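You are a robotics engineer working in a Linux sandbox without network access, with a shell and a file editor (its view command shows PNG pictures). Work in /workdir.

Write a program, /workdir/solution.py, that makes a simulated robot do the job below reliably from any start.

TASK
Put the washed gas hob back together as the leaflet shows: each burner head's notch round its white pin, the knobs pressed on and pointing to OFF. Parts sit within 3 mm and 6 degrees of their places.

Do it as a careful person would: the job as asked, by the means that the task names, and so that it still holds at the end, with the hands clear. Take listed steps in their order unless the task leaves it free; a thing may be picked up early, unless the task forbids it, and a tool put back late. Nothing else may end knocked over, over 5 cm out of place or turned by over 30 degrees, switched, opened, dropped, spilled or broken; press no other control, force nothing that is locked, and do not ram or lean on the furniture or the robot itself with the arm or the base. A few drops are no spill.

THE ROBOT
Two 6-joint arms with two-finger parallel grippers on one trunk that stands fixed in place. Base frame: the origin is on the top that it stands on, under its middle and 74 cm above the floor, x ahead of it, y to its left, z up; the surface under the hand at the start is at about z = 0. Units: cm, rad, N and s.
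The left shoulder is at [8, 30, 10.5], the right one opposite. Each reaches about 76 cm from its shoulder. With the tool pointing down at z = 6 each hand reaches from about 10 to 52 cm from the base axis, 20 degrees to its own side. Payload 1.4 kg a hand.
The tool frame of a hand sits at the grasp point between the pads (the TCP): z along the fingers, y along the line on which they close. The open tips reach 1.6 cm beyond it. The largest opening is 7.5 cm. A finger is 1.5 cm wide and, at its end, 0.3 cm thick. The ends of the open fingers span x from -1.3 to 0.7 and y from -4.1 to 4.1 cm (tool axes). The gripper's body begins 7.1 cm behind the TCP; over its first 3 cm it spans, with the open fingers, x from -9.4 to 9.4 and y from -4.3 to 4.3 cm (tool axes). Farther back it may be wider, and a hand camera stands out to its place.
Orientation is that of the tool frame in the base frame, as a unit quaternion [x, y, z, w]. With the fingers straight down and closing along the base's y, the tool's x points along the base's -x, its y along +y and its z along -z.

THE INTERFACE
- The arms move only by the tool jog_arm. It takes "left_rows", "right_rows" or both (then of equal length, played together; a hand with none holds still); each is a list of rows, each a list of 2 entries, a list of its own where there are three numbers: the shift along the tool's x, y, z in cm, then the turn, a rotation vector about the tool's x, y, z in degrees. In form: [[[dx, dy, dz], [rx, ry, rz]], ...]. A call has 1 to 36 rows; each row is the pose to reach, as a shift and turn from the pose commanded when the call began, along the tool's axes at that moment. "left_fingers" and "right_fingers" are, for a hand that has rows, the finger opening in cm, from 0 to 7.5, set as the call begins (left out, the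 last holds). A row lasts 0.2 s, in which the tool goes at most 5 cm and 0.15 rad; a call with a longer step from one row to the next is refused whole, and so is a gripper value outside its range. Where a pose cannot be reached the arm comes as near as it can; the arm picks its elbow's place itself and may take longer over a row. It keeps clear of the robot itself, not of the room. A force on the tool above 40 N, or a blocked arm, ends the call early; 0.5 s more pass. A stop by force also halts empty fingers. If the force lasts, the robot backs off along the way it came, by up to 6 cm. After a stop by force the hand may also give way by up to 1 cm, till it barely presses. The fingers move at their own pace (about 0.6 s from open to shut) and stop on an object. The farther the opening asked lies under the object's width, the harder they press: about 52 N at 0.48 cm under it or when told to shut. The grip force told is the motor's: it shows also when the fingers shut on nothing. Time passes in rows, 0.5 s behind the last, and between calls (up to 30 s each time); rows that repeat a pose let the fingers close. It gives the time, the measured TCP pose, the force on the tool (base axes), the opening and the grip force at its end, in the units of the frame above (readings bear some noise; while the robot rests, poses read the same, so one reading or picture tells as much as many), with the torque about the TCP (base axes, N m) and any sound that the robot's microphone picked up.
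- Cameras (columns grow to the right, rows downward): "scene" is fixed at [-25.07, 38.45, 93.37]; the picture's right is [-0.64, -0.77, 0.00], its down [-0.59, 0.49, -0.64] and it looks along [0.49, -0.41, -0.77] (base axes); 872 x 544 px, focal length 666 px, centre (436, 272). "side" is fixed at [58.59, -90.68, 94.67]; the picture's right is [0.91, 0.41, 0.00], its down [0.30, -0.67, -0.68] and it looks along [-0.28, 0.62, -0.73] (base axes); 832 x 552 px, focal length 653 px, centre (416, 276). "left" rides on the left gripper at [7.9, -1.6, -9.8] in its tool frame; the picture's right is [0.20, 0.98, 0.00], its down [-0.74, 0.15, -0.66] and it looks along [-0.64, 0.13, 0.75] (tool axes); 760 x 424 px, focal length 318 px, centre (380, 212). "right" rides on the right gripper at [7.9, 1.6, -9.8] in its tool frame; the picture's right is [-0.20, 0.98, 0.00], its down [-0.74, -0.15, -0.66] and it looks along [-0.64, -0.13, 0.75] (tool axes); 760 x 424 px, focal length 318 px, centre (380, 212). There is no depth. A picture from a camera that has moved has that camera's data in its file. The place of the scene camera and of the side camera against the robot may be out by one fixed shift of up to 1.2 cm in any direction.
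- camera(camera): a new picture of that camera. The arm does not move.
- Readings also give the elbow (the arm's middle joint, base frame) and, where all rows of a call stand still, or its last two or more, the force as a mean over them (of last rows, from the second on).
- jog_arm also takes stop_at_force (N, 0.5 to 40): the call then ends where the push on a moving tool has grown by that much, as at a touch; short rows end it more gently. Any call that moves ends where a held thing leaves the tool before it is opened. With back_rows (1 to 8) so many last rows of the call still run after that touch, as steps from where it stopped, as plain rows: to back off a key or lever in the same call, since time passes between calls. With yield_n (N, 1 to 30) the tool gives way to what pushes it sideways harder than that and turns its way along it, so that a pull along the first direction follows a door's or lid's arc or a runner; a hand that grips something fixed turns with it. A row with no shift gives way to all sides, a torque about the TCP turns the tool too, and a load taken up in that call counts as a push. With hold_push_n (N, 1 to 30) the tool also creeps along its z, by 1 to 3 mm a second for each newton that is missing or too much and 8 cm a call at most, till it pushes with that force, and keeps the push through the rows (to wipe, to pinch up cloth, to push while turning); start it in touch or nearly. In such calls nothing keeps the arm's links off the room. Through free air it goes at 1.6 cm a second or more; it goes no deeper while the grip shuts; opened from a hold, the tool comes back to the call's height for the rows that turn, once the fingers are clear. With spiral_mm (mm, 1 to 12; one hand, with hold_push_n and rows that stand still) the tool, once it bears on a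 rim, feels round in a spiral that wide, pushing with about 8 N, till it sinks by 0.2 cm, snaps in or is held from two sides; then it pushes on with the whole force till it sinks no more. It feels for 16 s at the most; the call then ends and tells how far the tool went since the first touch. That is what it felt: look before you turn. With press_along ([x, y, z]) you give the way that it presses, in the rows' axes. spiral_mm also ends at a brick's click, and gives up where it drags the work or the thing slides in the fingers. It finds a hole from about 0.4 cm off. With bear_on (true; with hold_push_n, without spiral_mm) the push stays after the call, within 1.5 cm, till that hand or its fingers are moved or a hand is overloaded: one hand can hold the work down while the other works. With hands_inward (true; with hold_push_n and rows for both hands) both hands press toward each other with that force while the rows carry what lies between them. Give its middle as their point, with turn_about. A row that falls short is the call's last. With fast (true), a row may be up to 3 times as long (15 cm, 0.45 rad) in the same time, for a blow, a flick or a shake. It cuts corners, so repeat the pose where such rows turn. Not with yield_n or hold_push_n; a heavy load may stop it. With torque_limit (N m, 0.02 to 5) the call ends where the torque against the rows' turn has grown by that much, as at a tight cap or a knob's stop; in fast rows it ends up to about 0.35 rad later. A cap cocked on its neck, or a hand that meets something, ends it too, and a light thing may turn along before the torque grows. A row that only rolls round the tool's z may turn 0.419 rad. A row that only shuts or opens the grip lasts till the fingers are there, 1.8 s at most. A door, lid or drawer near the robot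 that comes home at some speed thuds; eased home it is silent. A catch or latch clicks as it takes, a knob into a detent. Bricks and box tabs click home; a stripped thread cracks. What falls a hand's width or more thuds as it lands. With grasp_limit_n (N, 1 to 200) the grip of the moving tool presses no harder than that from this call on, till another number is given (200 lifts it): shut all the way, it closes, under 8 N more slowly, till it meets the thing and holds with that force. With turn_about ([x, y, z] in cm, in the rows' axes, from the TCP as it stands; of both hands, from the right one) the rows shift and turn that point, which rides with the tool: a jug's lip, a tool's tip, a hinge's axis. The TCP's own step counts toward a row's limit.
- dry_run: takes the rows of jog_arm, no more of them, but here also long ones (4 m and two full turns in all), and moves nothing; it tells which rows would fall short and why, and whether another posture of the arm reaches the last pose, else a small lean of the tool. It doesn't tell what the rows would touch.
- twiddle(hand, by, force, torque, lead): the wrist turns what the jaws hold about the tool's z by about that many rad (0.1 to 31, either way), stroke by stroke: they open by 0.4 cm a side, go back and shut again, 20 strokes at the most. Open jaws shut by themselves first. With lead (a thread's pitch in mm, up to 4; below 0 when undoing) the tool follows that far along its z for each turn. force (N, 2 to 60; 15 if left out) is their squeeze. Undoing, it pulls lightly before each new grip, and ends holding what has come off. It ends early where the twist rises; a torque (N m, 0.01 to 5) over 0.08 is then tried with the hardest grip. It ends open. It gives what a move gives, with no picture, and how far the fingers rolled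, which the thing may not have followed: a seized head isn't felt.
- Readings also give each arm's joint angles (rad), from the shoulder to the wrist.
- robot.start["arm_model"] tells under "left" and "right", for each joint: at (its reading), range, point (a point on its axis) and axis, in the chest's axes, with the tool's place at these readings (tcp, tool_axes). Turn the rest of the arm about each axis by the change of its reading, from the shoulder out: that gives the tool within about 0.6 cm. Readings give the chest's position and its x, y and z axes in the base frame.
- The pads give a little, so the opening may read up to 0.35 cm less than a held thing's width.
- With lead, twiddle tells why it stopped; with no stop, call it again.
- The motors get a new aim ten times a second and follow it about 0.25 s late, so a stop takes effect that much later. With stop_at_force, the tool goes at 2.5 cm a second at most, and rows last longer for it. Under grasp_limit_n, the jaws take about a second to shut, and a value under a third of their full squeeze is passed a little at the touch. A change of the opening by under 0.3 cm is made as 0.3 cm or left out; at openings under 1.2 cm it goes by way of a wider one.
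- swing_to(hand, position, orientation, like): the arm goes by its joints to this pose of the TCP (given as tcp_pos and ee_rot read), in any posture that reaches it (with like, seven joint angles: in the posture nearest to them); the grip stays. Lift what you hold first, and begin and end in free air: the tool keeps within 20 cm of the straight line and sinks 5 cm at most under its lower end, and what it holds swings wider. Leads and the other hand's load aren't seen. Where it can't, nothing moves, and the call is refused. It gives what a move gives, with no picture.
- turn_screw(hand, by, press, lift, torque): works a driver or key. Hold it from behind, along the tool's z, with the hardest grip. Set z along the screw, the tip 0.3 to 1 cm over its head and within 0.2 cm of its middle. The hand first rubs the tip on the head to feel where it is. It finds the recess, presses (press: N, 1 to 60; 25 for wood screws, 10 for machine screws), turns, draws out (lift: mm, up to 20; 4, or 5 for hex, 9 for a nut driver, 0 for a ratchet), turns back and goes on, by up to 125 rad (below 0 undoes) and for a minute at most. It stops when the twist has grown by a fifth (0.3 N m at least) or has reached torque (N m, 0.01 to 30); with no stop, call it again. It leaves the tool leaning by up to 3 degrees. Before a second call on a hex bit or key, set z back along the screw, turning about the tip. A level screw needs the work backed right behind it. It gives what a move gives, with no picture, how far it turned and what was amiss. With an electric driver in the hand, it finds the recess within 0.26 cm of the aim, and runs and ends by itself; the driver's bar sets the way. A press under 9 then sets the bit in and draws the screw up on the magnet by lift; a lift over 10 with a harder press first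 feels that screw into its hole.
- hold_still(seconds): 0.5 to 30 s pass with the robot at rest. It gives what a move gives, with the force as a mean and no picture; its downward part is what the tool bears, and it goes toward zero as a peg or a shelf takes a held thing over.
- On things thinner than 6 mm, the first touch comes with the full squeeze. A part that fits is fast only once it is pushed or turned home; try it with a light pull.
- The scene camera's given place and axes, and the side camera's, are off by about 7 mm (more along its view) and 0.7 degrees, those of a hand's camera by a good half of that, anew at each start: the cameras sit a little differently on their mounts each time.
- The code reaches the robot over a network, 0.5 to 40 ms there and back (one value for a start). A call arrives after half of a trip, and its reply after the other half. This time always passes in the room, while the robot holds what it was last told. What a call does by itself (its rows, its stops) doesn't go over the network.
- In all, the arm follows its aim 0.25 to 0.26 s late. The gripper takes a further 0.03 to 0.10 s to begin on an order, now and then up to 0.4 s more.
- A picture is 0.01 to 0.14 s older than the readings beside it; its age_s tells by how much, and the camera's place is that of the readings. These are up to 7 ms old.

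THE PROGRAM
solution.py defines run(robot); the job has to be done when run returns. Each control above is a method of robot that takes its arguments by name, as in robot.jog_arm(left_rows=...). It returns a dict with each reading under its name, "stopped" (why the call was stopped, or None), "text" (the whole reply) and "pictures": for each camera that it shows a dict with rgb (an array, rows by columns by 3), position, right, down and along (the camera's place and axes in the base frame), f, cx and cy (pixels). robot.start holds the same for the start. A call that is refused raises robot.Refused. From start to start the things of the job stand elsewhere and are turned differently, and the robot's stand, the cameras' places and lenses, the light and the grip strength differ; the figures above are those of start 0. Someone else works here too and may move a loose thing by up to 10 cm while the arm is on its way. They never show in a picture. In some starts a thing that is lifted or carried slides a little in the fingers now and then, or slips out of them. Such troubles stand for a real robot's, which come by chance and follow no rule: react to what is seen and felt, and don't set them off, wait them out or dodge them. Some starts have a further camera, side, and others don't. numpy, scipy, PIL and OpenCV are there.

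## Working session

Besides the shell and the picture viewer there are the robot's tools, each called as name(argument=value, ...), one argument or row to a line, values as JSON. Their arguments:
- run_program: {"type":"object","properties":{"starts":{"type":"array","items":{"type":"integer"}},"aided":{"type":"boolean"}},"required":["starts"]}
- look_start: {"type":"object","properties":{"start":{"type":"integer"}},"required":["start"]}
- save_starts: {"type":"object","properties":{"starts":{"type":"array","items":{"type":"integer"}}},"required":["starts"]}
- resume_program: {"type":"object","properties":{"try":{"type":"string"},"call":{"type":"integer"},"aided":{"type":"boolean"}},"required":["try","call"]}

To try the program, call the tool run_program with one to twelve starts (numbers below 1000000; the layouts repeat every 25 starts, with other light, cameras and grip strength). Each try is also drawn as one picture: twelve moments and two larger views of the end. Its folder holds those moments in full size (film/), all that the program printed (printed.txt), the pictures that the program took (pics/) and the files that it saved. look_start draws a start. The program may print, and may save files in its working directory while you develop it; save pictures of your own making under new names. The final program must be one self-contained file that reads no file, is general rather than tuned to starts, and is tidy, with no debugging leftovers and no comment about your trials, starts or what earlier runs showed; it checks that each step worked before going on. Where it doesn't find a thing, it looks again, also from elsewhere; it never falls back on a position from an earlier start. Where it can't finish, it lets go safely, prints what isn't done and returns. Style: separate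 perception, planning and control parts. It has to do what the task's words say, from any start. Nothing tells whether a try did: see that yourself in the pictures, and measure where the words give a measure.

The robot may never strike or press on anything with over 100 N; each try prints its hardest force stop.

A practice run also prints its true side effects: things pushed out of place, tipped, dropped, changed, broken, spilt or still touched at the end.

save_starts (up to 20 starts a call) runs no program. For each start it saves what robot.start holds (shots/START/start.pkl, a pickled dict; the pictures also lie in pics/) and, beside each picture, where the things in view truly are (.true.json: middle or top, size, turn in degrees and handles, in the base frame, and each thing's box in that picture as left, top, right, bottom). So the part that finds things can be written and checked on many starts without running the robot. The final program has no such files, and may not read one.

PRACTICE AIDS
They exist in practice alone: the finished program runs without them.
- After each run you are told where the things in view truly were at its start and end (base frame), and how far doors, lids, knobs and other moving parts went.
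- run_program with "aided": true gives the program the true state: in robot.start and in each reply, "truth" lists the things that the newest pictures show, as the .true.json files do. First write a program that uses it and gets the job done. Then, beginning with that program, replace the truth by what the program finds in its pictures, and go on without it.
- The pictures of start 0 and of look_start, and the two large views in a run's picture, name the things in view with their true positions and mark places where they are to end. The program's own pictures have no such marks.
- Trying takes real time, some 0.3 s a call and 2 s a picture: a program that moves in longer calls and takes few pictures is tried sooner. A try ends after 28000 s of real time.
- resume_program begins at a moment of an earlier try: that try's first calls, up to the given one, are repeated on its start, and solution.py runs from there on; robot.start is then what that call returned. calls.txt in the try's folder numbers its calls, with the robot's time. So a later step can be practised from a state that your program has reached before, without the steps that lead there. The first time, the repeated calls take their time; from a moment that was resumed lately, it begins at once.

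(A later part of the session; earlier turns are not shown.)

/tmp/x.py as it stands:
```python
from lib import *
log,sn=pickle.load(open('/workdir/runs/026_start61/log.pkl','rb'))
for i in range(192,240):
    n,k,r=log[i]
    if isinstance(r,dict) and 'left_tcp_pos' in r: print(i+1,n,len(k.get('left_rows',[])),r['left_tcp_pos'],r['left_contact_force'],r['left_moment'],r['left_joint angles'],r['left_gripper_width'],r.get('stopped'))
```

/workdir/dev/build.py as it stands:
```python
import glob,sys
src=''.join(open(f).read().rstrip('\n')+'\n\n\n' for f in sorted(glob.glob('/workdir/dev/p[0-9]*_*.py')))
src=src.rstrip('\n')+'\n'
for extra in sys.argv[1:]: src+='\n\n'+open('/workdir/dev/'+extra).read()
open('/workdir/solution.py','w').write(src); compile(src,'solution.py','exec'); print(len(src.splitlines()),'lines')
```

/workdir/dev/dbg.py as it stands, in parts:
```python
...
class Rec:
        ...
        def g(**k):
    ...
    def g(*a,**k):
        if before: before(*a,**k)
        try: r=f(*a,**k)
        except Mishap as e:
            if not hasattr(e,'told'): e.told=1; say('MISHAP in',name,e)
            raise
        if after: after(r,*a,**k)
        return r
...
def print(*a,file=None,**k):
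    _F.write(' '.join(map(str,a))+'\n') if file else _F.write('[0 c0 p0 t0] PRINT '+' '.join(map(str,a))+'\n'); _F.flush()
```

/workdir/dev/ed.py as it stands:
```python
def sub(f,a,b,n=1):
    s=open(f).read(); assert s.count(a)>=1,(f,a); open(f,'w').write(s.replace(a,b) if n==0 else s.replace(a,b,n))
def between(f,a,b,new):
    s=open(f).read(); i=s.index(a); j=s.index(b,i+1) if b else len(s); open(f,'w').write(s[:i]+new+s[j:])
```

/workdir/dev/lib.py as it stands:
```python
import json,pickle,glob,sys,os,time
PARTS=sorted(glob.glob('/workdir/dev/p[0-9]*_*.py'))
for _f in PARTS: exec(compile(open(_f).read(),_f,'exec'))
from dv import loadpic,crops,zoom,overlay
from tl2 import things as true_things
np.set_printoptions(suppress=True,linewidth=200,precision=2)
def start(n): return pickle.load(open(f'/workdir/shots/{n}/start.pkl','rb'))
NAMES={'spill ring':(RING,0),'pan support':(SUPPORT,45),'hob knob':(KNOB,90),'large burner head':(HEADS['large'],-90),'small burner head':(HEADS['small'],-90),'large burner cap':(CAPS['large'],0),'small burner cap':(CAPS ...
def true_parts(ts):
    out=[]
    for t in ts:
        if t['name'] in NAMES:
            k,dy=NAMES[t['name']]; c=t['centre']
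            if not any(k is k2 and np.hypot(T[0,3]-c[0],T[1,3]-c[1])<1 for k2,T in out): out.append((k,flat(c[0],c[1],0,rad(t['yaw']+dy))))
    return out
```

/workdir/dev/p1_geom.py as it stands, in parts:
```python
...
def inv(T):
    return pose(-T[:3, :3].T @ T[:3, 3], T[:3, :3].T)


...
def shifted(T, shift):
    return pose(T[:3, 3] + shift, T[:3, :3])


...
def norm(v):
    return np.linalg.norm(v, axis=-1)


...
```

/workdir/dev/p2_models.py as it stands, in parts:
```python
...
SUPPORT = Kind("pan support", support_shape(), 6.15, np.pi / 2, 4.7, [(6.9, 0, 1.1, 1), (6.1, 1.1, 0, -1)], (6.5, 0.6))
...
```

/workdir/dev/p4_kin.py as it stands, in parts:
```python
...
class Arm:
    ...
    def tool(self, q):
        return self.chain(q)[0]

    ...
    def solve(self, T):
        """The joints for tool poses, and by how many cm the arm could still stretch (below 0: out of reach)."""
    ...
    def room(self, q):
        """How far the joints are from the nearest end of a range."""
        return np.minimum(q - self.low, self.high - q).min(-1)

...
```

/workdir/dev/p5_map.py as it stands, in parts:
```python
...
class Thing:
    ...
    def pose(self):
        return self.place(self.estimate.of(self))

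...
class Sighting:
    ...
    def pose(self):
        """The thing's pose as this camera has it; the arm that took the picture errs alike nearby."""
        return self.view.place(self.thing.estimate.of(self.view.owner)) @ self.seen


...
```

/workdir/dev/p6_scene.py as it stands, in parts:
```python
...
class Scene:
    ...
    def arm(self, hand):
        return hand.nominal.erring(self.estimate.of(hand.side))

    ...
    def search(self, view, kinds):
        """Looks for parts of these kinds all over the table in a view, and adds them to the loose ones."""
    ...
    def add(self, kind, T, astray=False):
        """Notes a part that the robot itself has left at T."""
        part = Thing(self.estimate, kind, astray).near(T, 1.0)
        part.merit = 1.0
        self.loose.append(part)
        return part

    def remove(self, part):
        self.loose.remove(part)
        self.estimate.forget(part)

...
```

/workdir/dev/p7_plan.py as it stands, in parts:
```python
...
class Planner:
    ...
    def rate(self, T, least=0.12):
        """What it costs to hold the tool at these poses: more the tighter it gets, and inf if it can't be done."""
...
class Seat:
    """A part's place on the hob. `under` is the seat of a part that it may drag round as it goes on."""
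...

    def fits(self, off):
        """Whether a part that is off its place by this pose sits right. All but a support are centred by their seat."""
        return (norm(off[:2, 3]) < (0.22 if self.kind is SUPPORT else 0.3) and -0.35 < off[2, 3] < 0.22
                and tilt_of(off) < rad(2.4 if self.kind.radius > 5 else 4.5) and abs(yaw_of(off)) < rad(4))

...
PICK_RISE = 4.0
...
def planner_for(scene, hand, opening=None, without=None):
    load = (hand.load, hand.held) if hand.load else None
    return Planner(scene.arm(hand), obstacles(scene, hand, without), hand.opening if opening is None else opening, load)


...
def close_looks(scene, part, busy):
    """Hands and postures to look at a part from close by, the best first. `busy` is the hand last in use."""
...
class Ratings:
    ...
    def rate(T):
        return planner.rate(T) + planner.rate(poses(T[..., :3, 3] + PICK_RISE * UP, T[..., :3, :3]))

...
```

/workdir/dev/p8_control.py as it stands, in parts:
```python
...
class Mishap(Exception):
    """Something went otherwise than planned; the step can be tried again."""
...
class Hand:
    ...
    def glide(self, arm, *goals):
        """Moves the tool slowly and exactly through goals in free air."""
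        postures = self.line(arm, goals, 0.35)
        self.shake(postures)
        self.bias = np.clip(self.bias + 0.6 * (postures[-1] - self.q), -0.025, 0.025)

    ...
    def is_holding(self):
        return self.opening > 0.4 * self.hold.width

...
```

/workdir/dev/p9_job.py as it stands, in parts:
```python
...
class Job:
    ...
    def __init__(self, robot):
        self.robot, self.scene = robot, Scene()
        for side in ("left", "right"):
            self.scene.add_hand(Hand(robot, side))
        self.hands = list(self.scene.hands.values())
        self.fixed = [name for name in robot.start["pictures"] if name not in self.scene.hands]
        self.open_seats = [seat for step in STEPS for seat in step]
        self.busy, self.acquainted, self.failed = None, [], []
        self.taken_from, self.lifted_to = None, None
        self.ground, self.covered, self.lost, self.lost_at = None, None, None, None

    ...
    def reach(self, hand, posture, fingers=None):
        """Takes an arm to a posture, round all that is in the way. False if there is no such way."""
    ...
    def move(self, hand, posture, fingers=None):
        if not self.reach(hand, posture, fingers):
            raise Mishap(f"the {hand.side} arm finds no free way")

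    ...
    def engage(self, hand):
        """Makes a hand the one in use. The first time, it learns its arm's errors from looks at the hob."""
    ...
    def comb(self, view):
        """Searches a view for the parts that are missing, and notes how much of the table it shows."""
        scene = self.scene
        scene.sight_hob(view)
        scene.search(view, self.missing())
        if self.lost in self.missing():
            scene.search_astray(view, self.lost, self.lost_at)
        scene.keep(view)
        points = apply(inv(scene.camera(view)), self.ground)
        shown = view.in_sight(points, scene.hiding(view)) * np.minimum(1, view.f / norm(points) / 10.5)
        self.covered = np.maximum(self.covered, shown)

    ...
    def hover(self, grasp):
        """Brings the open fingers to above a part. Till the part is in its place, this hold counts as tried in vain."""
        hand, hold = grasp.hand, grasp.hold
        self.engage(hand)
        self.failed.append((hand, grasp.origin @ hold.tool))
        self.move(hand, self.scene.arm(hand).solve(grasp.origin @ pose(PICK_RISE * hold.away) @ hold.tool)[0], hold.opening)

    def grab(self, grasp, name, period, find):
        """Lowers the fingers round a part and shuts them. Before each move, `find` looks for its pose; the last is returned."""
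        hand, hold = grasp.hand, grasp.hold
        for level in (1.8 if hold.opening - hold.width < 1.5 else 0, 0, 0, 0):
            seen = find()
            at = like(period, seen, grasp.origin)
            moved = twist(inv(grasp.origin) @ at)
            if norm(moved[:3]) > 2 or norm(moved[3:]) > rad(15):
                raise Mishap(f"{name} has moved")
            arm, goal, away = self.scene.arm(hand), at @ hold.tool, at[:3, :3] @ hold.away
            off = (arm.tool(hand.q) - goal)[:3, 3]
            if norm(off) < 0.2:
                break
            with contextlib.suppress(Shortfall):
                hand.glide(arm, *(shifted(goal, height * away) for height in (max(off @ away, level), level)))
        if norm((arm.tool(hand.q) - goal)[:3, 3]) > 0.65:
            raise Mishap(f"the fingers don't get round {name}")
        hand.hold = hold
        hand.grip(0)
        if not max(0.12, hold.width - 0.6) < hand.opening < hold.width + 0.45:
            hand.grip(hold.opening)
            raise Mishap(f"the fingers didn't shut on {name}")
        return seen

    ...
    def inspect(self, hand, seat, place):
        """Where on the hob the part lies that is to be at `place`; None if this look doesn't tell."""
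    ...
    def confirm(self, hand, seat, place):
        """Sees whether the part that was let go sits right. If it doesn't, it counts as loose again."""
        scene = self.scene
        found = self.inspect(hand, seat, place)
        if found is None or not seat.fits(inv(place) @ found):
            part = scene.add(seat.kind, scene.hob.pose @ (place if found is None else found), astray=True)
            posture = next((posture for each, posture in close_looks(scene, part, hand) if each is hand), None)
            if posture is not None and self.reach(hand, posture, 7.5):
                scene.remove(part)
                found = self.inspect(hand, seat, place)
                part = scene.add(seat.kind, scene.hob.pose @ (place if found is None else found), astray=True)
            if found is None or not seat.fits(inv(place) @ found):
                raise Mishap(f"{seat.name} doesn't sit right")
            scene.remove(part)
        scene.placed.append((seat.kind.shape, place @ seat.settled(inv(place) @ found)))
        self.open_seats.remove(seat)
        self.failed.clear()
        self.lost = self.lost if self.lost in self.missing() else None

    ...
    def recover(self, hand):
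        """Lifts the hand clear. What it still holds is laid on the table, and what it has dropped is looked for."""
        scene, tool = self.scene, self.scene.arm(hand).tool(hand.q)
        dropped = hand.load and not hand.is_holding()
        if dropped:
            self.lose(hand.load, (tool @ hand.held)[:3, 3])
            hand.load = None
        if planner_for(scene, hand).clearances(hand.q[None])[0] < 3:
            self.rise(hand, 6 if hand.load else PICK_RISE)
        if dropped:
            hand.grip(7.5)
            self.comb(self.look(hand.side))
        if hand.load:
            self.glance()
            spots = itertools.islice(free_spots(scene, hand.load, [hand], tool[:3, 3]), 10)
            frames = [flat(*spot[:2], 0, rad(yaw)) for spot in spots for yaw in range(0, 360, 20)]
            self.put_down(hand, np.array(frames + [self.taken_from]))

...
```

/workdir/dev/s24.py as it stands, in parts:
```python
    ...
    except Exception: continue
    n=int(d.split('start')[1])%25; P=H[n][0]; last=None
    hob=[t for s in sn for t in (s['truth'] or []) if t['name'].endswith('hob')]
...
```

```bash
cd /workdir/dev; cp /tmp/x.py x9.py; ./py x9.py; sed -n 1,158p p4_kin.py
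```

```text
195 jog_arm 27 [22.75, 35.09, 3.26] [-5.4, -1.8, 12.8] [0.55, -0.66, 0.08] [-0.382, -0.442, 0.0, 2.525, 0.819, 1.312, -0.693] 7.45 None
198 jog_arm 22 [22.71, 35.16, 3.1] [-7.0, -3.6, 21.1] [0.92, -0.94, 0.17] [-0.384, -0.431, 0.0, 2.525, 0.817, 1.318, -0.686] 7.43 None
201 jog_arm 22 [22.62, 35.26, 2.87] [-9.8, -5.1, 20.8] [0.95, -1.1, 0.2] [-0.389, -0.429, 0.0, 2.532, 0.81, 1.316, -0.696] 7.43 None
204 jog_arm 20 [22.6, 35.22, 2.83] [-9.8, -3.7, 19.8] [0.91, -1.07, 0.21] [-0.386, -0.426, 0.0, 2.532, 0.81, 1.319, -0.693] 7.44 None
205 jog_arm 6 [22.4, 34.78, 5.48] [-0.5, 0.5, -1.9] [0.03, -0.03, -0.05] [-0.384, -0.433, 0.0, 2.428, 0.955, 1.3, -0.703] 7.5 None
209 jog_arm 13 [23.42, 34.04, 8.52] [-1.0, 0.0, 0.7] [0.05, -0.02, -0.06] [-0.586, -0.333, 0.0, 2.292, 1.077, 1.297, 0.429] 6.7 None
210 jog_arm 12 [23.76, 34.59, 6.76] [0.8, -0.5, 4.4] [0.11, -0.06, -0.08] [-0.808, -0.408, 0.0, 2.475, 1.1, 1.232, 1.611] 6.69 None
213 jog_arm 24 [23.61, 34.66, 6.34] [-12.4, 1.1, 23.0] [0.66, -0.48, 0.38] [-0.838, -0.422, 0.0, 2.506, 1.073, 1.211, 1.604] 6.63 None
216 jog_arm 33 [23.68, 34.57, 6.61] [-0.7, -0.1, 4.4] [0.1, -0.02, 0.07] [-0.838, -0.435, 0.0, 2.505, 1.08, 1.204, 1.606] 6.7 stopped in row 17 (left hand): the force on the tool passed its limit at 44 N (the readings are from after the stop); the commanded pose is now the measured one
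217 swing_to 0 [23.69, 34.6, 6.57] [-5.4, 1.9, 9.6] [0.2, -0.23, 0.14] [-0.838, -0.431, 0.0, 2.505, 1.079, 1.204, 1.607] 6.68 None
218 jog_arm 5 [23.45, 34.39, 9.23] [0.3, 0.9, -1.3] [0.01, -0.1, -0.05] [-0.829, -0.436, 0.0, 2.396, 1.225, 1.215, 1.616] 6.7 None
222 jog_arm 13 [24.83, 35.04, 8.17] [0.2, -0.5, -1.4] [-0.05, -0.03, 0.03] [-0.623, -0.267, 0.0, 2.272, 1.021, 1.227, 0.319] 7.5 None
223 jog_arm 12 [22.64, 35.08, 5.63] [1.5, 1.2, 2.1] [-0.03, 0.07, 0.02] [-0.452, -0.504, 0.0, 2.47, 0.916, 1.234, -0.74] 7.5 None
226 jog_arm 27 [22.16, 35.09, 1.7] [-3.2, 0.7, 2.4] [0.19, -0.37, 0.04] [-0.447, -0.468, 0.0, 2.611, 0.749, 1.251, -0.742] 7.48 None
229 jog_arm 16 [22.25, 35.05, 1.73] [-2.0, 0.9, 0.2] [0.0, -0.11, 0.07] [-0.452, -0.476, 0.0, 2.615, 0.744, 1.243, -0.737] 7.5 None
232 jog_arm 16 [22.34, 35.02, 1.93] [-1.7, -0.7, 0.1] [0.04, 0.01, 0.13] [-0.456, -0.478, 0.0, 2.608, 0.75, 1.234, -0.744] 7.49 None
235 jog_arm 16 [22.42, 34.95, 2.06] [-4.2, -1.7, 0.6] [0.12, -0.17, 0.15] [-0.452, -0.48, 0.0, 2.604, 0.756, 1.234, -0.742] 7.49 None
236 jog_arm 2 [22.8, 35.18, 2.11] [-0.9, -0.1, 0.2] [0.09, -0.02, 0.1] [-0.456, -0.48, 0.0, 2.604, 0.737, 1.23, -0.747] 5.68 None
237 jog_arm 1 [22.81, 35.14, 2.12] [-1.4, 0.0, -1.8] [0.06, -0.06, 0.09] [-0.452, -0.48, 0.0, 2.604, 0.737, 1.23, -0.747] 5.68 None
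238 jog_arm 5 [23.06, 35.12, 5.85] [-0.3, -1.4, -4.7] [0.05, 0.02, 0.08] [-0.454, -0.511, 0.0, 2.468, 0.906, 1.22, -0.756] 5.68 None
# ======================================================================================
# The arms' kinematics
# ======================================================================================

DOWN = np.diag([-1.0, 1.0, -1.0])


def turns(axis, angles):
    """Rotation matrices about a coordinate axis, one for each angle."""
    angles = np.asarray(angles, float)
    i, j = (axis + 1) % 3, (axis + 2) % 3
    R = np.zeros(angles.shape + (3, 3))
    R[..., axis, axis] = 1
    R[..., i, i] = R[..., j, j] = np.cos(angles)
    R[..., j, i] = np.sin(angles)
    R[..., i, j] = -R[..., j, i]
    return R


def poses(positions, rotations):
    T = np.zeros(np.broadcast_shapes(positions.shape[:-1], rotations.shape[:-2]) + (4, 4))
    T[..., :3, :3], T[..., :3, 3], T[..., 3, 3] = rotations, positions, 1
    return T


def tool_axes(heading, lean):
    """The fingers point down and lean towards `heading`; the camera is on the other side."""
    return turns(2, heading) @ turns(1, -np.asarray(lean)) @ DOWN


def carried(T, spheres):
    """Where spheres (x, y, z, radius) in the tool's frame are, for each tool pose."""
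    return T[..., None, :3, 3] + spheres[:, :3] @ np.swapaxes(T[..., :3, :3], -1, -2)


def link_spheres(links):
    """Places and radii of spheres at the middle and the end of each link."""
    return (np.stack([a + s * (b - a) for a, b, _ in links for s in (0.5, 1)], -2),
            np.repeat([radius for *_, radius in links], 2))


class Arm:
    """Joints, in this order: azimuth, shoulder, elbow, wrist pitch, wrist yaw, roll. All methods take arrays."""

    SHOULDER, UPPER, FORE, WRIST, HAND = (2.0, 0, 10.5), (0, 0, 26.4), (24.5, 0, 6.0), (7.4, 0, 0), (4.4, 0, 16.63)
    TOOL = np.array([[0.0, 0, 1], [0, 1, 0], [-1, 0, 0]])
    HAND_RODS = [((-2, 0, -12), (9, 0, -12.5), 3.6), ((-4, -4, -8.5), (-4, 4, -8.5), 4.5),
                 ((-2.5, 4, -5), (0, 3.9, 0), 2.2), ((-2.5, -4, -5), (0, -3.9, 0), 2.2)]
    STIFFNESS = np.array([8000, 8000, 8000, 1000, 1000, 1000])  # N cm per rad
    USUAL_ERRORS = np.r_[rad([0, 0.9, 0.3, 0, 0, 0]), 0.4, 0, -0.2, rad([0, -1.0])]
    ERROR_SPREADS = np.r_[rad([0.6, 0.7, 0.8, 3, 2.5, 2.5]), 1.0, 0.8, 0.4, rad([0.4, 0.7])]
    READINGS = [0, 1, 3, 4, 5, 6]
    ZERO = np.array([0, 0, np.pi / 2, 0, np.pi / 2, 0])

    # The robot doesn't let these spheres on the right hand into these rods. The left arm is the mirror image.
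    FINGER_GUARDS = np.array([(0.1, 0, 1, 1.3), (-1.5, -0.9, -2.3, 3), (-7.3, 0.7, -6.8, 3.1), (-0.2, 1.3, -5.3, 2)])
    SIDE_GUARDS = np.array([(-4.7, 5.9, -10.4, 0.2), (-8.9, 3.4, -5.5, 0.9), (-7.3, 1.5, -9.6, 3.2)])
    PALM_GUARDS = np.array([(10.5, 0, -10.3, -0.2), (8.5, 1.8, -11.3, 2.1), (-5, 1, -12, 5)])
    TURRET_RODS = [Rod((1.4, -2, 10.5), (3.2, 0.2, 9.4), 3.3), Rod((2.6, 0.3, 10.7), (1, 0.3, 12.5), 3.6)]
    UPPER_ROD = Rod((0.7, -0.8, 3.2), (-4.1, 0.3, 23), 3.6)
    FOOT_ROD, COLUMN_ROD = Rod((0, -7.2, 3.6), (0, 7.2, 3.6), 4), Rod((0, 0, 0), (0, 0, 9.6), 5.7)
    MAST_RODS = [Rod((1.5, 0, 1.9), (-1.1, 0, 7.4), 3.9), Rod((1.4, 0, 4.6), (-8.1, 0, 33.4), 1.6)]

    def __init__(self, start, side):
        model = start["arm_model"][side]
        self.base = np.r_[np.add(model["point"][0], start["chest position"])[:2].round(1), 0]
        self.offsets, self.stand, self.ideal = np.zeros(6), np.eye(3), self
        mirror = np.sign(model["axis"][0][2])
        self.signs = np.array([mirror, 1, 1, 1, -mirror, mirror])
        ends = (np.array(model["range"])[self.READINGS].T - self.ZERO) * self.signs
        self.low, self.high = ends.min(0), ends.max(0)

    def erring(self, errors):
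        """The arm as it truly is, given the errors of its six joints, of its place and of how upright it stands."""
        arm = copy.copy(self)
        arm.offsets, arm.base, arm.stand = errors[:6], self.base + errors[6:9], turn((*errors[9:], 0))
        return arm

    def joints(self, reading):
        return (np.array(reading)[self.READINGS] - self.ZERO) * self.signs

    def reading(self, q):
        return np.insert(q * self.signs + self.ZERO, 2, 0.0)

    def chain(self, q):
        """The tool's pose, the joints' places from shoulder to wrist, and the axes of the wrist's link."""
        q = np.asarray(q, float) + self.offsets
        R = self.stand @ turns(2, q[..., 0])
        places = [self.base + R @ self.SHOULDER]
        for i, link in ((1, self.UPPER), (2, self.FORE), (3, self.WRIST)):
            R = R @ turns(1, q[..., i])
            places.append(places[-1] + R @ link)
        axes = R @ turns(2, q[..., 4]) @ turns(0, q[..., 5]) @ self.TOOL
        return poses(places[-1] + axes @ self.HAND, axes), places, R

    def tool(self, q):
        return self.chain(q)[0]

    def effort(self, q, point, lift):
        """How far beyond q the joints must be sent for a point in the tool's frame to bear an upright force."""
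        heights = (self.tool(q[..., None, :] + 1e-4 * np.eye(7, 6)) @ (*point, 1))[..., 2]
        return np.asarray(lift)[..., None] * (heights[..., :6] - heights[..., 6:]) / 1e-4 / self.STIFFNESS

    def bend(self, out, up):
        """Shoulder and elbow that put the forearm's end so far from the shoulder, and the stretch then left."""
        upper, fore, span = self.UPPER[2], np.hypot(self.FORE[0], self.FORE[2]), np.hypot(out, up)
        bend = np.arccos(np.clip((span ** 2 - upper ** 2 - fore ** 2) / (2 * upper * fore), -1, 1))
        shoulder = np.arctan2(out, up) - np.arctan2(fore * np.sin(bend), upper + fore * np.cos(bend))
        return shoulder, bend - np.arctan2(self.FORE[0], self.FORE[2]), upper + fore - span

    def solve(self, T):
        """The joints for tool poses, and by how many cm the arm could still stretch (below 0: out of reach)."""
        wrist = (T[..., :3, 3] - T[..., :3, :3] @ self.HAND - self.base) @ self.stand
        azimuth = np.arctan2(wrist[..., 1], wrist[..., 0])
        local = turns(2, -azimuth) @ self.stand.T @ T[..., :3, :3] @ self.TOOL.T
        pitch = wrap(np.arctan2(-local[..., 2, 0], local[..., 0, 0]) - np.pi / 2) + np.pi / 2
        yaw = np.arcsin(np.clip(local[..., 1, 0], -1, 1))
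        roll = np.arctan2(-local[..., 1, 2], local[..., 1, 1])
        shoulder, elbow, stretch = self.bend(norm(wrist[..., :2]) - self.WRIST[0] * np.cos(pitch) - self.SHOULDER[0],
                                             wrist[..., 2] + self.WRIST[0] * np.sin(pitch) - self.SHOULDER[2])
        return np.stack([azimuth, shoulder, elbow, pitch - shoulder - elbow, yaw, roll], -1) - self.offsets, stretch

    def room(self, q):
        """How far the joints are from the nearest end of a range."""
        return np.minimum(q - self.low, self.high - q).min(-1)

    def links(self, q):
        """The arm down to the gripper's body, as rods: (one end, other end, radius)."""
        T, (shoulder, elbow, fore, wrist), axes = self.chain(q)
        bend = elbow + turns(2, q[..., 0]) @ turns(1, q[..., 1] + q[..., 2]) @ (3.0, 0, 5.0)
        palm = T[..., :3, 3] + T[..., :3, :3] @ (-4.4, 0, -11.5)
        return [(shoulder, elbow, 3.9), (elbow, bend, 5.0), (bend, fore, 3.9), (fore, wrist, 4.6),
                (wrist, wrist + axes @ (0, 0, 5.5), 3.9), (wrist, palm, 4.8)]

    def leeway(self, q, opening, load):
        """How far the hand and its load, given as spheres, stay from where the robot is in its own way."""
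        arm, mirror = self.ideal, (1, -np.sign(self.base[1]), 1)
        paired = np.r_[self.FINGER_GUARDS + (0, opening / 2, 0, 0), self.SIDE_GUARDS]
        spheres = np.r_[paired, paired * (1, -1, 1, 1), self.PALM_GUARDS * (*mirror, 1), load - (0, 0, 0, 1)]
        T, (shoulder, *_), _ = arm.chain(q)
        hand, turret = carried(T, spheres), turns(2, q[..., 0])
        near = [rod.distance((hand - arm.base) @ turret * mirror) for rod in self.TURRET_RODS]
        near.append(self.UPPER_ROD.distance((hand - shoulder[..., None, :]) @ turret @ turns(1, q[..., 1]) * mirror))
        links, radii = link_spheres(arm.links(q)[2:])
        points, other = np.concatenate([hand, links], -2), arm.base * (1, -1, 1)
        fixed = [rod.distance(points) for rod in self.MAST_RODS] + [self.COLUMN_ROD.distance(points - other)]
        fixed += [self.FOOT_ROD.distance(points - base) for base in (arm.base, other)]
        return np.minimum((np.min(near, axis=0) - spheres[:, 3]).min(-1),
                          (np.min(fixed, axis=0) - np.r_[spheres[:, 3], radii + 0.5]).min(-1))

    def body(self, q, whole=True, pad=0.0):
        """The arm as it hides things and stands in the way; if not whole, then only up to the elbow."""
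        rods = [(self.base + 3 * UP, self.base + 9 * UP, 4.8)] + self.links(q)
        rods += [(*apply(self.tool(q), ends), radius) for *ends, radius in self.HAND_RODS]
        plate = Block.box((-3.9, 3.9), (-10.2, 10.2), (0, 0.6), pose(self.base))
        return Shape([plate] + [Rod(a, b, radius + pad) for a, b, radius in (rods if whole else rods[:2])])
```

```bash
cd /workdir/dev; grep -n "def support_shape" -A28 p2_models.py; ./py s24.py 022,023,024,025,026 'support' > /tmp/o.txt 2>&1; tail -5 /tmp/o.txt; ./py - <<'E'
import re,numpy as np
R=[]
for l in open('/tmp/o.txt'):
    m=re.findall(r'\[([^\]]*)\]',l)
    if l.startswith('0') and len(m)==2:
        a,b=(np.array(x.split(),float) for x in m); R.append((l[:18],a,b-(0.08,0.05)))
d=np.array([np.linalg.norm(r[2]) for r in R]); print(len(d),np.sort(d)[::-1][:20].round(2),d.mean())
for r in sorted(R,key=lambda r:-np.linalg.norm(r[2]))[:12]: print(r)
E
```

```text
61:def support_shape():
62-    shape = Shape(dark=True)
63-    inner, outer, hoop, post, end, tip, half, under, top = 6.085, 6.9, 1.1, 6.185, 6.86, 2.02, 0.38, 4.985, 6.07
64-    shape.solids.append(Tube(outer, 0.03, hoop, inner))
65-    for radius in (inner, outer):
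66-        for z in (0.03, hoop):
67-            shape.circle(radius, z, 56)
68-    for k in range(4):
69-        T = flat(0, 0, 0, k * np.pi / 2)
70-        shape.solids += [Block.box((tip, end), (-half, half), (under, top), T),
71-                         Block.box((post, end), (-half, half), (0.03, top), T)]
72-        for y in (-half, half):
73-            for a, b, count in (((tip, top), (end, top), 7), ((tip, under), (post, under), 6), ((tip, under), (tip, top), 1),
74-                                ((end, hoop), (end, top), 6), ((post, hoop), (post, under), 6)):
75-                shape.line((a[0], y, a[1]), (b[0], y, b[1]), count, tag="prong", T=T)
76-        for x, z in ((tip, under), (tip, top), (end, top)):
77-            shape.line((x, -half, z), (x, half, z), 1, tag="prong", T=T)
78-    return shape
79-
80-
81-def knob_shape():
82-    shape = Shape(dark=True)
83-    length, half, ridge, mark = 1.615, 0.565, 2.79, (0.174, 1.469, 0.164)
84-    shape.solids += [Tube(1.79, 0, 0.2), Tube(1.69, 0, KNOB_BASE),
85-                     Block.box((-length, length), (-half, half), (KNOB_BASE, ridge))]
86-    shape.circle(1.79, 0, 40)
87-    shape.circle(1.69, KNOB_BASE, 40)
88-    shape.limb(1.71, 0.1, KNOB_BASE, 4)
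89-    for s in (1, -1):
ring 64 meas [-0.03 -0.  ] [0.06 0.06] true [0.04 0.03] [0.07 0.08] err [-0.07 -0.03] [0.05 0.05]
head 64 meas [0.02 0.01] [0.04 0.04] true [0.08 0.04] [0.06 0.07] err [-0.07 -0.03] [0.06 0.07]
cap 60 meas [0.05 0.  ] [0.06 0.06] true [0.1  0.03] [0.1  0.09] err [-0.05 -0.03] [0.07 0.08]
support 56 meas [-0.01 -0.01] [0.06 0.06] true [ 0.12 -0.  ] [0.09 0.1 ] err [-0.13 -0.01] [0.07 0.07]
knob 28 meas [0.01 0.01] [0.02 0.02] true [0.12 0.05] [0.04 0.04] err [-0.11 -0.04] [0.04 0.05]
56 [0.3  0.29 0.28 0.28 0.27 0.26 0.26 0.22 0.22 0.2  0.2  0.19 0.19 0.18
 0.16 0.16 0.16 0.16 0.16 0.16] 0.1370957956014466
('026_start46 large ', array([ 0.14, -0.04]), array([ 0.28, -0.12]))
('025_start32 large ', array([-0.13, -0.11]), array([-0.17, -0.23]))
('024_start27 large ', array([0.01, 0.04]), array([ 0.27, -0.08]))
('024_start41 small ', array([ 0.08, -0.02]), array([ 0.21, -0.18]))
('026_start40 large ', array([ 0.1 , -0.03]), array([ 0.2 , -0.18]))
('025_start50 large ', array([-0.03, -0.11]), array([ 0.05, -0.26]))
('026_start60 small ', array([0.04, 0.11]), array([0.13, 0.22]))
('023_start44 small ', array([0.04, 0.01]), array([ 0.18, -0.13]))
('026_start46 small ', array([-0.06, -0.13]), array([-0.02, -0.22]))
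('023_start24 large ', array([ 0.06, -0.07]), array([ 0.14, -0.14]))
('026_start40 small ', array([ 0.03, -0.01]), array([-0.08, -0.18]))
('026_start48 large ', array([-0.18, -0.04]), array([-0.16, -0.1 ]))
```

```bash
cd /workdir/dev; sed -e 's/P=H\[n\]\[0\]; last=None/P=H[n][0]; last=None\n    if n in (9,16): continue\n    P=flat(round(P[0,3]-0.3)+0.41,round(P[1,3]),P[2,3],0)/' s24.py > s47.py; ./py s47.py 020,021,022,023,024,025,026 'support' > /tmp/o.txt 2>&1; tail -5 /tmp/o.txt; ./py - <<'E'
import re,numpy as np
R=[]
for l in open('/tmp/o.txt'):
    m=re.findall(r'\[([^\]]*)\]',l)
    if l.startswith('0') and len(m)==2:
        a,b=(np.array(x.split(),float) for x in m); R.append((l[:18],a,b))
d=np.array([np.linalg.norm(r[2]) for r in R]); print(len(d),np.sort(d)[::-1][:20].round(2),d.mean())
for r in sorted(R,key=lambda r:-np.linalg.norm(r[2]))[:12]: print(r)
E
```

```text
ring 68 meas [-0.02 -0.  ] [0.06 0.06] true [-0.06 -0.  ] [0.06 0.08] err [0.04 0.  ] [0.03 0.04]
head 67 meas [0.02 0.01] [0.04 0.04] true [-0.03  0.  ] [0.07 0.06] err [0.05 0.01] [0.05 0.05]
cap 62 meas [0.06 0.01] [0.06 0.05] true [-0.02  0.  ] [0.09 0.07] err [0.08 0.  ] [0.06 0.06]
support 60 meas [ 0.   -0.01] [0.07 0.07] true [ 0.01 -0.03] [0.09 0.1 ] err [-0.01  0.02] [0.05 0.06]
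knob 30 meas [0.   0.01] [0.02 0.02] true [0.01 0.  ] [0. 0.] err [-0.    0.01] [0.02 0.02]
60 [0.3  0.28 0.28 0.22 0.22 0.22 0.22 0.22 0.22 0.2  0.2  0.14 0.14 0.14
 0.14 0.14 0.14 0.14 0.14 0.14] 0.11145375331285741
('020_start20 small ', array([0.14, 0.01]), array([0.3, 0. ]))
('020_start17 large ', array([0.14, 0.11]), array([0.2, 0.2]))
('025_start32 large ', array([-0.13, -0.11]), array([-0.2, -0.2]))
('020_start18 large ', array([0.07, 0.16]), array([0.1, 0.2]))
('026_start40 large ', array([ 0.1 , -0.03]), array([ 0.2, -0.1]))
('026_start46 large ', array([ 0.14, -0.04]), array([ 0.2, -0.1]))
('026_start46 small ', array([-0.06, -0.13]), array([-0.1, -0.2]))
('026_start48 large ', array([-0.18, -0.04]), array([-0.2, -0.1]))
('026_start60 small ', array([0.04, 0.11]), array([0.1, 0.2]))
('024_start27 large ', array([0.01, 0.04]), array([0.2, 0. ]))
('025_start50 large ', array([-0.03, -0.11]), array([ 0. , -0.2]))
('020_start18 small ', array([ 0.05, -0.11]), array([ 0.1, -0.1]))
```

```bash
cd /workdir/dev; cat > s48.py <<'E'
import glob,re,sys,numpy as np
np.set_printoptions(suppress=True,precision=2)
for d in sorted(sum((glob.glob(f'/workdir/runs/{b}_*') for b in sys.argv[1].split(',')),[])):
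    on=False
    for l in open(d+'/trace.txt'):
        if '] pick' in l: pick=l.split('] pick ')[1].strip()
        if '] insert' in l: on='support' in l; g=[]
        if not on: continue
        if 'bear down' in l: g.append('|')
        m=re.search(r'(gauge|inspect) \((\S+) (\S+) (\S+) \| (\S+) (\S+) (\S+)\)',l)
        if m:
            v=np.array(m.groups()[1:],float)
            if m[1]=='inspect': g.append('INSP(%.2f %.2f)=%.2f'%(*v[:2],np.hypot(*v[:2])))
            elif g and g[-1]=='|': g.append('(%.2f %.2f z%.2f)'%tuple(v[:3]))
        if 'CONFIRMED' in l or 'MISHAP' in l: print(d[-11:],re.sub(r'cost \S+ |at .*','',pick),''.join(g),'MISHAP'*('MISHAP' in l)); on=False
E
./py s48.py 023,024,025,026
```

```text
023_start24 left lean 30  |(0.14 0.01 z0.07)|(-0.11 -0.03 z0.07)INSP(-0.09 0.01)=0.09 
023_start24 right lean 25  |(-0.01 0.02 z0.09)INSP(-0.01 0.01)=0.01 
023_start26 left lean 30  |(-0.09 0.01 z0.07)INSP(-0.09 0.03)=0.09 
023_start26 right lean 25  |(0.01 0.04 z0.06)INSP(-0.04 0.05)=0.06 
023_start30 left lean 35  |(-0.17 -0.01 z0.18)|(0.08 0.01 z0.09)INSP(0.03 0.05)=0.06 
023_start30 right lean 25  |(0.06 -0.08 z0.05)INSP(-0.00 -0.12)=0.12 
023_start43 left lean 50  |(-0.13 0.13 z0.02)|(-0.24 -0.05 z0.12)|(0.11 -0.02 z0.03)INSP(-0.06 0.02)=0.06 
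023_start43 left lean 35  |(-0.05 0.15 z0.02)|(-0.08 -0.02 z0.04)INSP(-0.06 -0.00)=0.06 
023_start44 left lean 40  |(-0.13 -0.00 z0.04)|(-0.13 0.00 z0.07)|(-0.06 0.04 z0.06)INSP(-0.06 0.03)=0.07 
023_start44 right lean 35  |(0.12 0.12 z0.06)|(-0.08 -0.01 z0.07)INSP(-0.02 -0.04)=0.04 
023_start45 right lean 30  |(-0.26 -0.15 z0.04)|(0.14 0.04 z0.07)|(0.05 -0.05 z0.06)INSP(0.04 -0.05)=0.06 
023_start45 left lean 35   MISHAP
023_start45 right lean 25  |(0.02 0.10 z0.09)|(-0.06 -0.10 z0.10)|(0.03 0.04 z0.11)INSP(0.07 0.07)=0.10 
024_start26 left lean 30  |(0.09 -0.01 z0.06)INSP(0.07 -0.03)=0.08 
024_start26 right lean 25  |(-0.00 0.05 z0.05)INSP(-0.04 0.06)=0.07 
024_start27 right lean 30  |(-0.03 0.16 z0.08)|(-0.07 -0.01 z0.09)INSP(-0.04 -0.02)=0.04 
024_start27 right lean 25  |(-0.19 0.04 z0.02)|(0.10 0.02 z0.00)INSP(0.11 0.02)=0.11 
024_start28 right lean 30  |(-0.04 0.13 z0.08)|(0.07 0.10 z0.08)|(0.04 -0.08 z0.09)INSP(0.11 -0.05)=0.12 
024_start28 right lean 35  |(0.16 0.14 z0.05)|(0.01 -0.00 z0.07)INSP(0.00 -0.01)=0.01 
024_start29 left lean 35  |(-0.27 0.06 z0.05)|(-0.02 -0.12 z0.08)INSP(-0.03 -0.09)=0.09 
024_start29 left lean 35  |(-0.06 -0.19 z0.01)|(-0.17 0.03 z0.09)|(-0.07 0.08 z0.07)INSP(-0.06 0.11)=0.13 
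024_start31 right lean 30  |(-0.04 -0.12 z0.06)|(-0.07 0.08 z0.04)INSP(-0.05 0.06)=0.08 
024_start31 left lean 35  |(-0.03 0.03 z0.04)INSP(0.06 0.05)=0.08 
024_start34 left lean 25   MISHAP
024_start34 left lean 25  |(0.03 -0.05 z0.09)INSP(0.04 -0.05)=0.06 
024_start34 right lean 40  |(0.11 0.12 z0.06)|(-0.10 -0.03 z0.07)INSP(-0.09 0.02)=0.09 
024_start41 right lean 25  |(0.06 0.11 z0.04)|(-0.06 -0.11 z0.04)|(0.04 -0.01 z0.05)INSP(-0.01 -0.02)=0.02 
024_start41 right lean 35   MISHAP
024_start41 right lean 25  |(0.17 -0.06 z0.09)|(-0.15 -0.05 z0.09)|(-0.07 -0.04 z0.08)INSP(-0.07 -0.04)=0.08 
024_start42 left lean 25  |(-0.30 -0.11 z0.01)|(0.00 -0.05 z0.04)INSP(0.02 -0.01)=0.02 
024_start42 left lean 25  |(-0.25 -0.10 z0.01)|(0.03 0.02 z0.02)INSP(0.02 0.03)=0.04 
025_start32 right lean 30  |(-0.11 0.29 z0.04)|(0.10 -0.07 z0.08)INSP(0.17 -0.02)=0.17 
025_start32 right lean 25  |(0.09 0.00 z0.07)INSP(0.00 0.02)=0.02 
025_start33 left lean 30  |(-0.08 -0.13 z0.05)|(-0.08 -0.12 z0.05)|(0.00 0.03 z0.05)INSP(-0.03 -0.03)=0.04 
025_start33 right lean 40  |(0.07 -0.02 z0.01)INSP(0.16 -0.03)=0.16 
025_start37 right lean 30  |(-0.14 -0.05 z0.08)|(-0.03 0.07 z0.10)INSP(-0.01 0.04)=0.04 
025_start37 left lean 30  |(0.02 -0.08 z0.10)INSP(0.00 -0.09)=0.09 
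025_start50 left lean 35  |(0.09 -0.13 z0.06)|(-0.16 0.03 z0.06)|(-0.08 0.09 z0.06)INSP(-0.06 0.10)=0.12 
025_start50 right lean 25  |(0.09 -0.01 z0.07)INSP(0.02 0.03)=0.04 
025_start59 left lean 25  |(-0.04 -0.05 z0.03)INSP(-0.12 -0.03)=0.12 
025_start59 right lean 40  |(-0.05 -0.02 z0.03)INSP(-0.03 -0.03)=0.04 
025_start66 left lean 15  |(0.09 0.17 z0.09)|(0.08 -0.07 z0.09)INSP(0.02 0.10)=0.10 
025_start66 right lean 25   MISHAP
025_start66 right lean 30  |(0.04 0.01 z0.04)INSP(0.07 0.01)=0.07 
026_start38 right lean 25  |(-0.01 -0.00 z0.05)INSP(-0.00 0.02)=0.02 
026_start38 left lean 30  |(0.02 -0.01 z0.06)INSP(-0.04 0.03)=0.05 
026_start39 right lean 25  |(-0.14 0.05 z0.00)|(0.02 0.02 z0.05)INSP(0.03 0.05)=0.06 
026_start39 left lean 35  |(-0.09 -0.07 z0.01)|(-0.12 0.02 z0.04)|(0.07 -0.02 z0.03)INSP(0.05 0.00)=0.05 
026_start40 right lean 25  |(-0.07 0.01 z0.06)INSP(-0.03 -0.01)=0.03 
026_start40 left lean 30  |(-0.09 -0.14 z0.10)|(-0.19 0.01 z0.11)|(-0.12 0.06 z0.09)INSP(-0.09 -0.05)=0.10 
026_start46 left lean 30  |(-0.04 0.14 z0.06)|(-0.08 -0.08 z0.09)INSP(-0.13 -0.07)=0.15 
026_start46 right lean 30  |(0.02 0.06 z-0.01)INSP(0.13 0.05)=0.14 
026_start47 left lean 40  |(-0.26 0.08 z0.06)|(-0.17 0.01 z0.19)|(0.18 -0.03 z0.06)|(-0.01 -0.10 z0.07)INSP(-0.03 -0.08)=0.09 
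026_start47 left lean 25  |(-0.13 -0.04 z0.03)|(0.08 -0.02 z0.02)INSP(-0.01 -0.02)=0.02 
026_start48 right lean 30  |(-0.09 -0.05 z0.08)|(0.07 0.04 z0.08)INSP(0.09 0.02)=0.09 
026_start48 right lean 25  |(0.07 0.13 z0.02)|(0.10 -0.05 z0.03)INSP(0.15 -0.10)=0.18 
026_start60 right lean 25  |(0.00 -0.08 z0.04)INSP(0.05 -0.11)=0.12 
026_start60 left lean 35   MISHAP
026_start60 right lean 30  |(-0.03 0.17 z0.05)|(0.04 -0.11 z0.05)INSP(0.06 0.01)=0.06 
026_start61 left lean 25  |(-0.07 -0.02 z0.08)INSP(-0.08 -0.01)=0.08 
026_start61 left lean 40  |(-0.11 0.15 z0.04)|(-0.04 -0.09 z0.10)INSP(-0.08 -0.11)=0.14 
```

```bash
cd /workdir/dev; cat > x9.py <<'E'
from ed import *
f='p9_job.py'
sub(f,'''        """Brings the open fingers to above a part. Till the part is in its place, this hold counts as tried in vain."""
        hand, hold = grasp.hand, grasp.hold
        self.engage(hand)
        self.failed.append((hand, grasp.origin @ hold.tool))
        self.move(hand, self.scene.arm(hand).solve(grasp.origin @ pose(PICK_RISE * hold.away) @ hold.tool)[0], hold.opening)
''','''        """Brings the open fingers to above a part, higher where there is little room."""
        hand, hold = grasp.hand, grasp.hold
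        self.engage(hand)
        self.failed.append((hand, grasp.origin @ hold.tool))  # till the part is in its place
        planner = planner_for(self.scene, hand, hold.opening)
        tools = np.array([grasp.origin @ pose(rise * hold.away) @ hold.tool for rise in (PICK_RISE, PICK_RISE + 2)])
        self.move(hand, planner.arm.solve(tools[np.argmin(planner.rate(tools) + (0, 0.8))])[0], hold.opening)
''')
sub(f,'''        for level in (1.8 if hold.opening - hold.width < 1.5 else 0, 0, 0, 0):
''','''        height = (self.scene.arm(hand).tool(hand.q) - grasp.origin @ hold.tool)[2, 3]
        tight = hold.opening - hold.width < 1.5 or grasp.cost > 4.5
        for level in [3.8] * (height > PICK_RISE + 1) + [1.8 * tight, 0, 0, 0]:
''')
sub(f,'''                hand.glide(arm, *(shifted(goal, height * away) for height in (max(off @ away, level), level)))
''','''                hand.glide(arm, shifted(goal, max(off @ away, level) * away), shifted(goal, level * away))
                if (arm.tool(hand.q) - goal)[:3, 3] @ away > level + 0.9:
                    break
''')
between(f,'''        scene = self.scene
        found = self.inspect(hand, seat, place)
''','''        scene.placed.append(''','''        scene, found = self.scene, self.inspect(hand, seat, place)

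        def loosen():
            return scene.add(seat.kind, scene.hob.pose @ (place if found is None else found), astray=True)

        if found is None or not seat.fits(inv(place) @ found):
            part = loosen()
            posture = next((posture for each, posture in close_looks(scene, part, hand) if each is hand), None)
            arrived = posture is not None and self.reach(hand, posture, 7.5)
            scene.remove(part)
            found = self.inspect(hand, seat, place) if arrived else found
        if found is None or not seat.fits(inv(place) @ found, self.refits[seat]):
            self.refits[seat] += 1
            loosen()
            raise Mishap(f"{seat.name} doesn't sit right")
''')
sub(f,'''        self.busy, self.acquainted, self.failed = None, [], []
''','''        self.refits = dict.fromkeys(self.open_seats, 0)
        self.busy, self.acquainted, self.failed = None, [], []
''')
sub(f,'''        dropped = hand.load and not hand.is_holding()
''','''        dropped, hand.bias = hand.load and not hand.is_holding(), np.zeros(6)
''')
sub('p7_plan.py','''    def fits(self, off):
        """Whether a part that is off its place by this pose sits right. All but a support are centred by their seat."""
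        return (norm(off[:2, 3]) < (0.22 if self.kind is SUPPORT else 0.3) and -0.35 < off[2, 3] < 0.22
''','''    def fits(self, off, refits=2):
        """Whether a part that is off its place by this pose sits right.

        All but a support are centred by their seat. For that one, more is asked until it has been refitted twice.
        """
        across = 0.145 + 0.04 * min(refits, 2) if self.kind is SUPPORT else 0.3
        return (norm(off[:2, 3]) < across and -0.35 < off[2, 3] < 0.22
''')
E
cat ed.py; ./py x9.py; grep -n "def confirm" -A26 p9_job.py; cat skew.py
```

```text
def sub(f,a,b,n=1):
    s=open(f).read(); assert s.count(a)>=1,(f,a); open(f,'w').write(s.replace(a,b) if n==0 else s.replace(a,b,n))
def between(f,a,b,new):
    s=open(f).read(); i=s.index(a); j=s.index(b,i+1) if b else len(s); open(f,'w').write(s[:i]+new+s[j:])
369:    def confirm(self, hand, seat, place):
370-        """Sees whether the part that was let go sits right. If it doesn't, it counts as loose again."""
371-        scene, found = self.scene, self.inspect(hand, seat, place)
372-
373-        def loosen():
374-            return scene.add(seat.kind, scene.hob.pose @ (place if found is None else found), astray=True)
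375-
376-        if found is None or not seat.fits(inv(place) @ found):
377-            part = loosen()
378-            posture = next((posture for each, posture in close_looks(scene, part, hand) if each is hand), None)
379-            arrived = posture is not None and self.reach(hand, posture, 7.5)
380-            scene.remove(part)
381-            found = self.inspect(hand, seat, place) if arrived else found
382-        if found is None or not seat.fits(inv(place) @ found, self.refits[seat]):
383-            self.refits[seat] += 1
384-            loosen()
385-            raise Mishap(f"{seat.name} doesn't sit right")
386-        scene.placed.append((seat.kind.shape, place @ seat.settled(inv(place) @ found)))
387-        self.open_seats.remove(seat)
388-        self.failed.clear()
389-        self.lost = self.lost if self.lost in self.missing() else None
390-
391-    def true_up(self, seat):
392-        """True if a head under its cap is seen to point the right way. If it doesn't, both are turned back together."""
393-        scene = self.scene
394-        yaw = scene.sight_turn(self.look(self.busy.side), seat.kind, seat.pose)
395-        if yaw is not None and abs(yaw) < rad(3.2):
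# dev only: makes the first measure of each head's turn wrong, so that the head is turned away and then back
_st=Scene.sight_turn; _done=set()
def _skewed(s,view,kind,place):
    r=_st(s,view,kind,place)
    if r is not None and kind not in _done: _done.add(kind); r+=rad(6 if 'large' in kind.name else -6)
    return r
Scene.sight_turn=_skewed
```

```bash
cd /workdir/dev; cat > refit.py <<'E'
# dev only: every support, and some other parts, are refused once, so that refitting is exercised
_fits=Seat.fits
def _picky(s,off,refits=2):
    return _fits(s,off,refits) and not (refits==0 and (s.kind is SUPPORT or s.name in ("the large burner's spill ring","the small burner head")))
Seat.fits=_picky
E
python3 build.py dbg.py refit.py
```

```text
2720 lines
```

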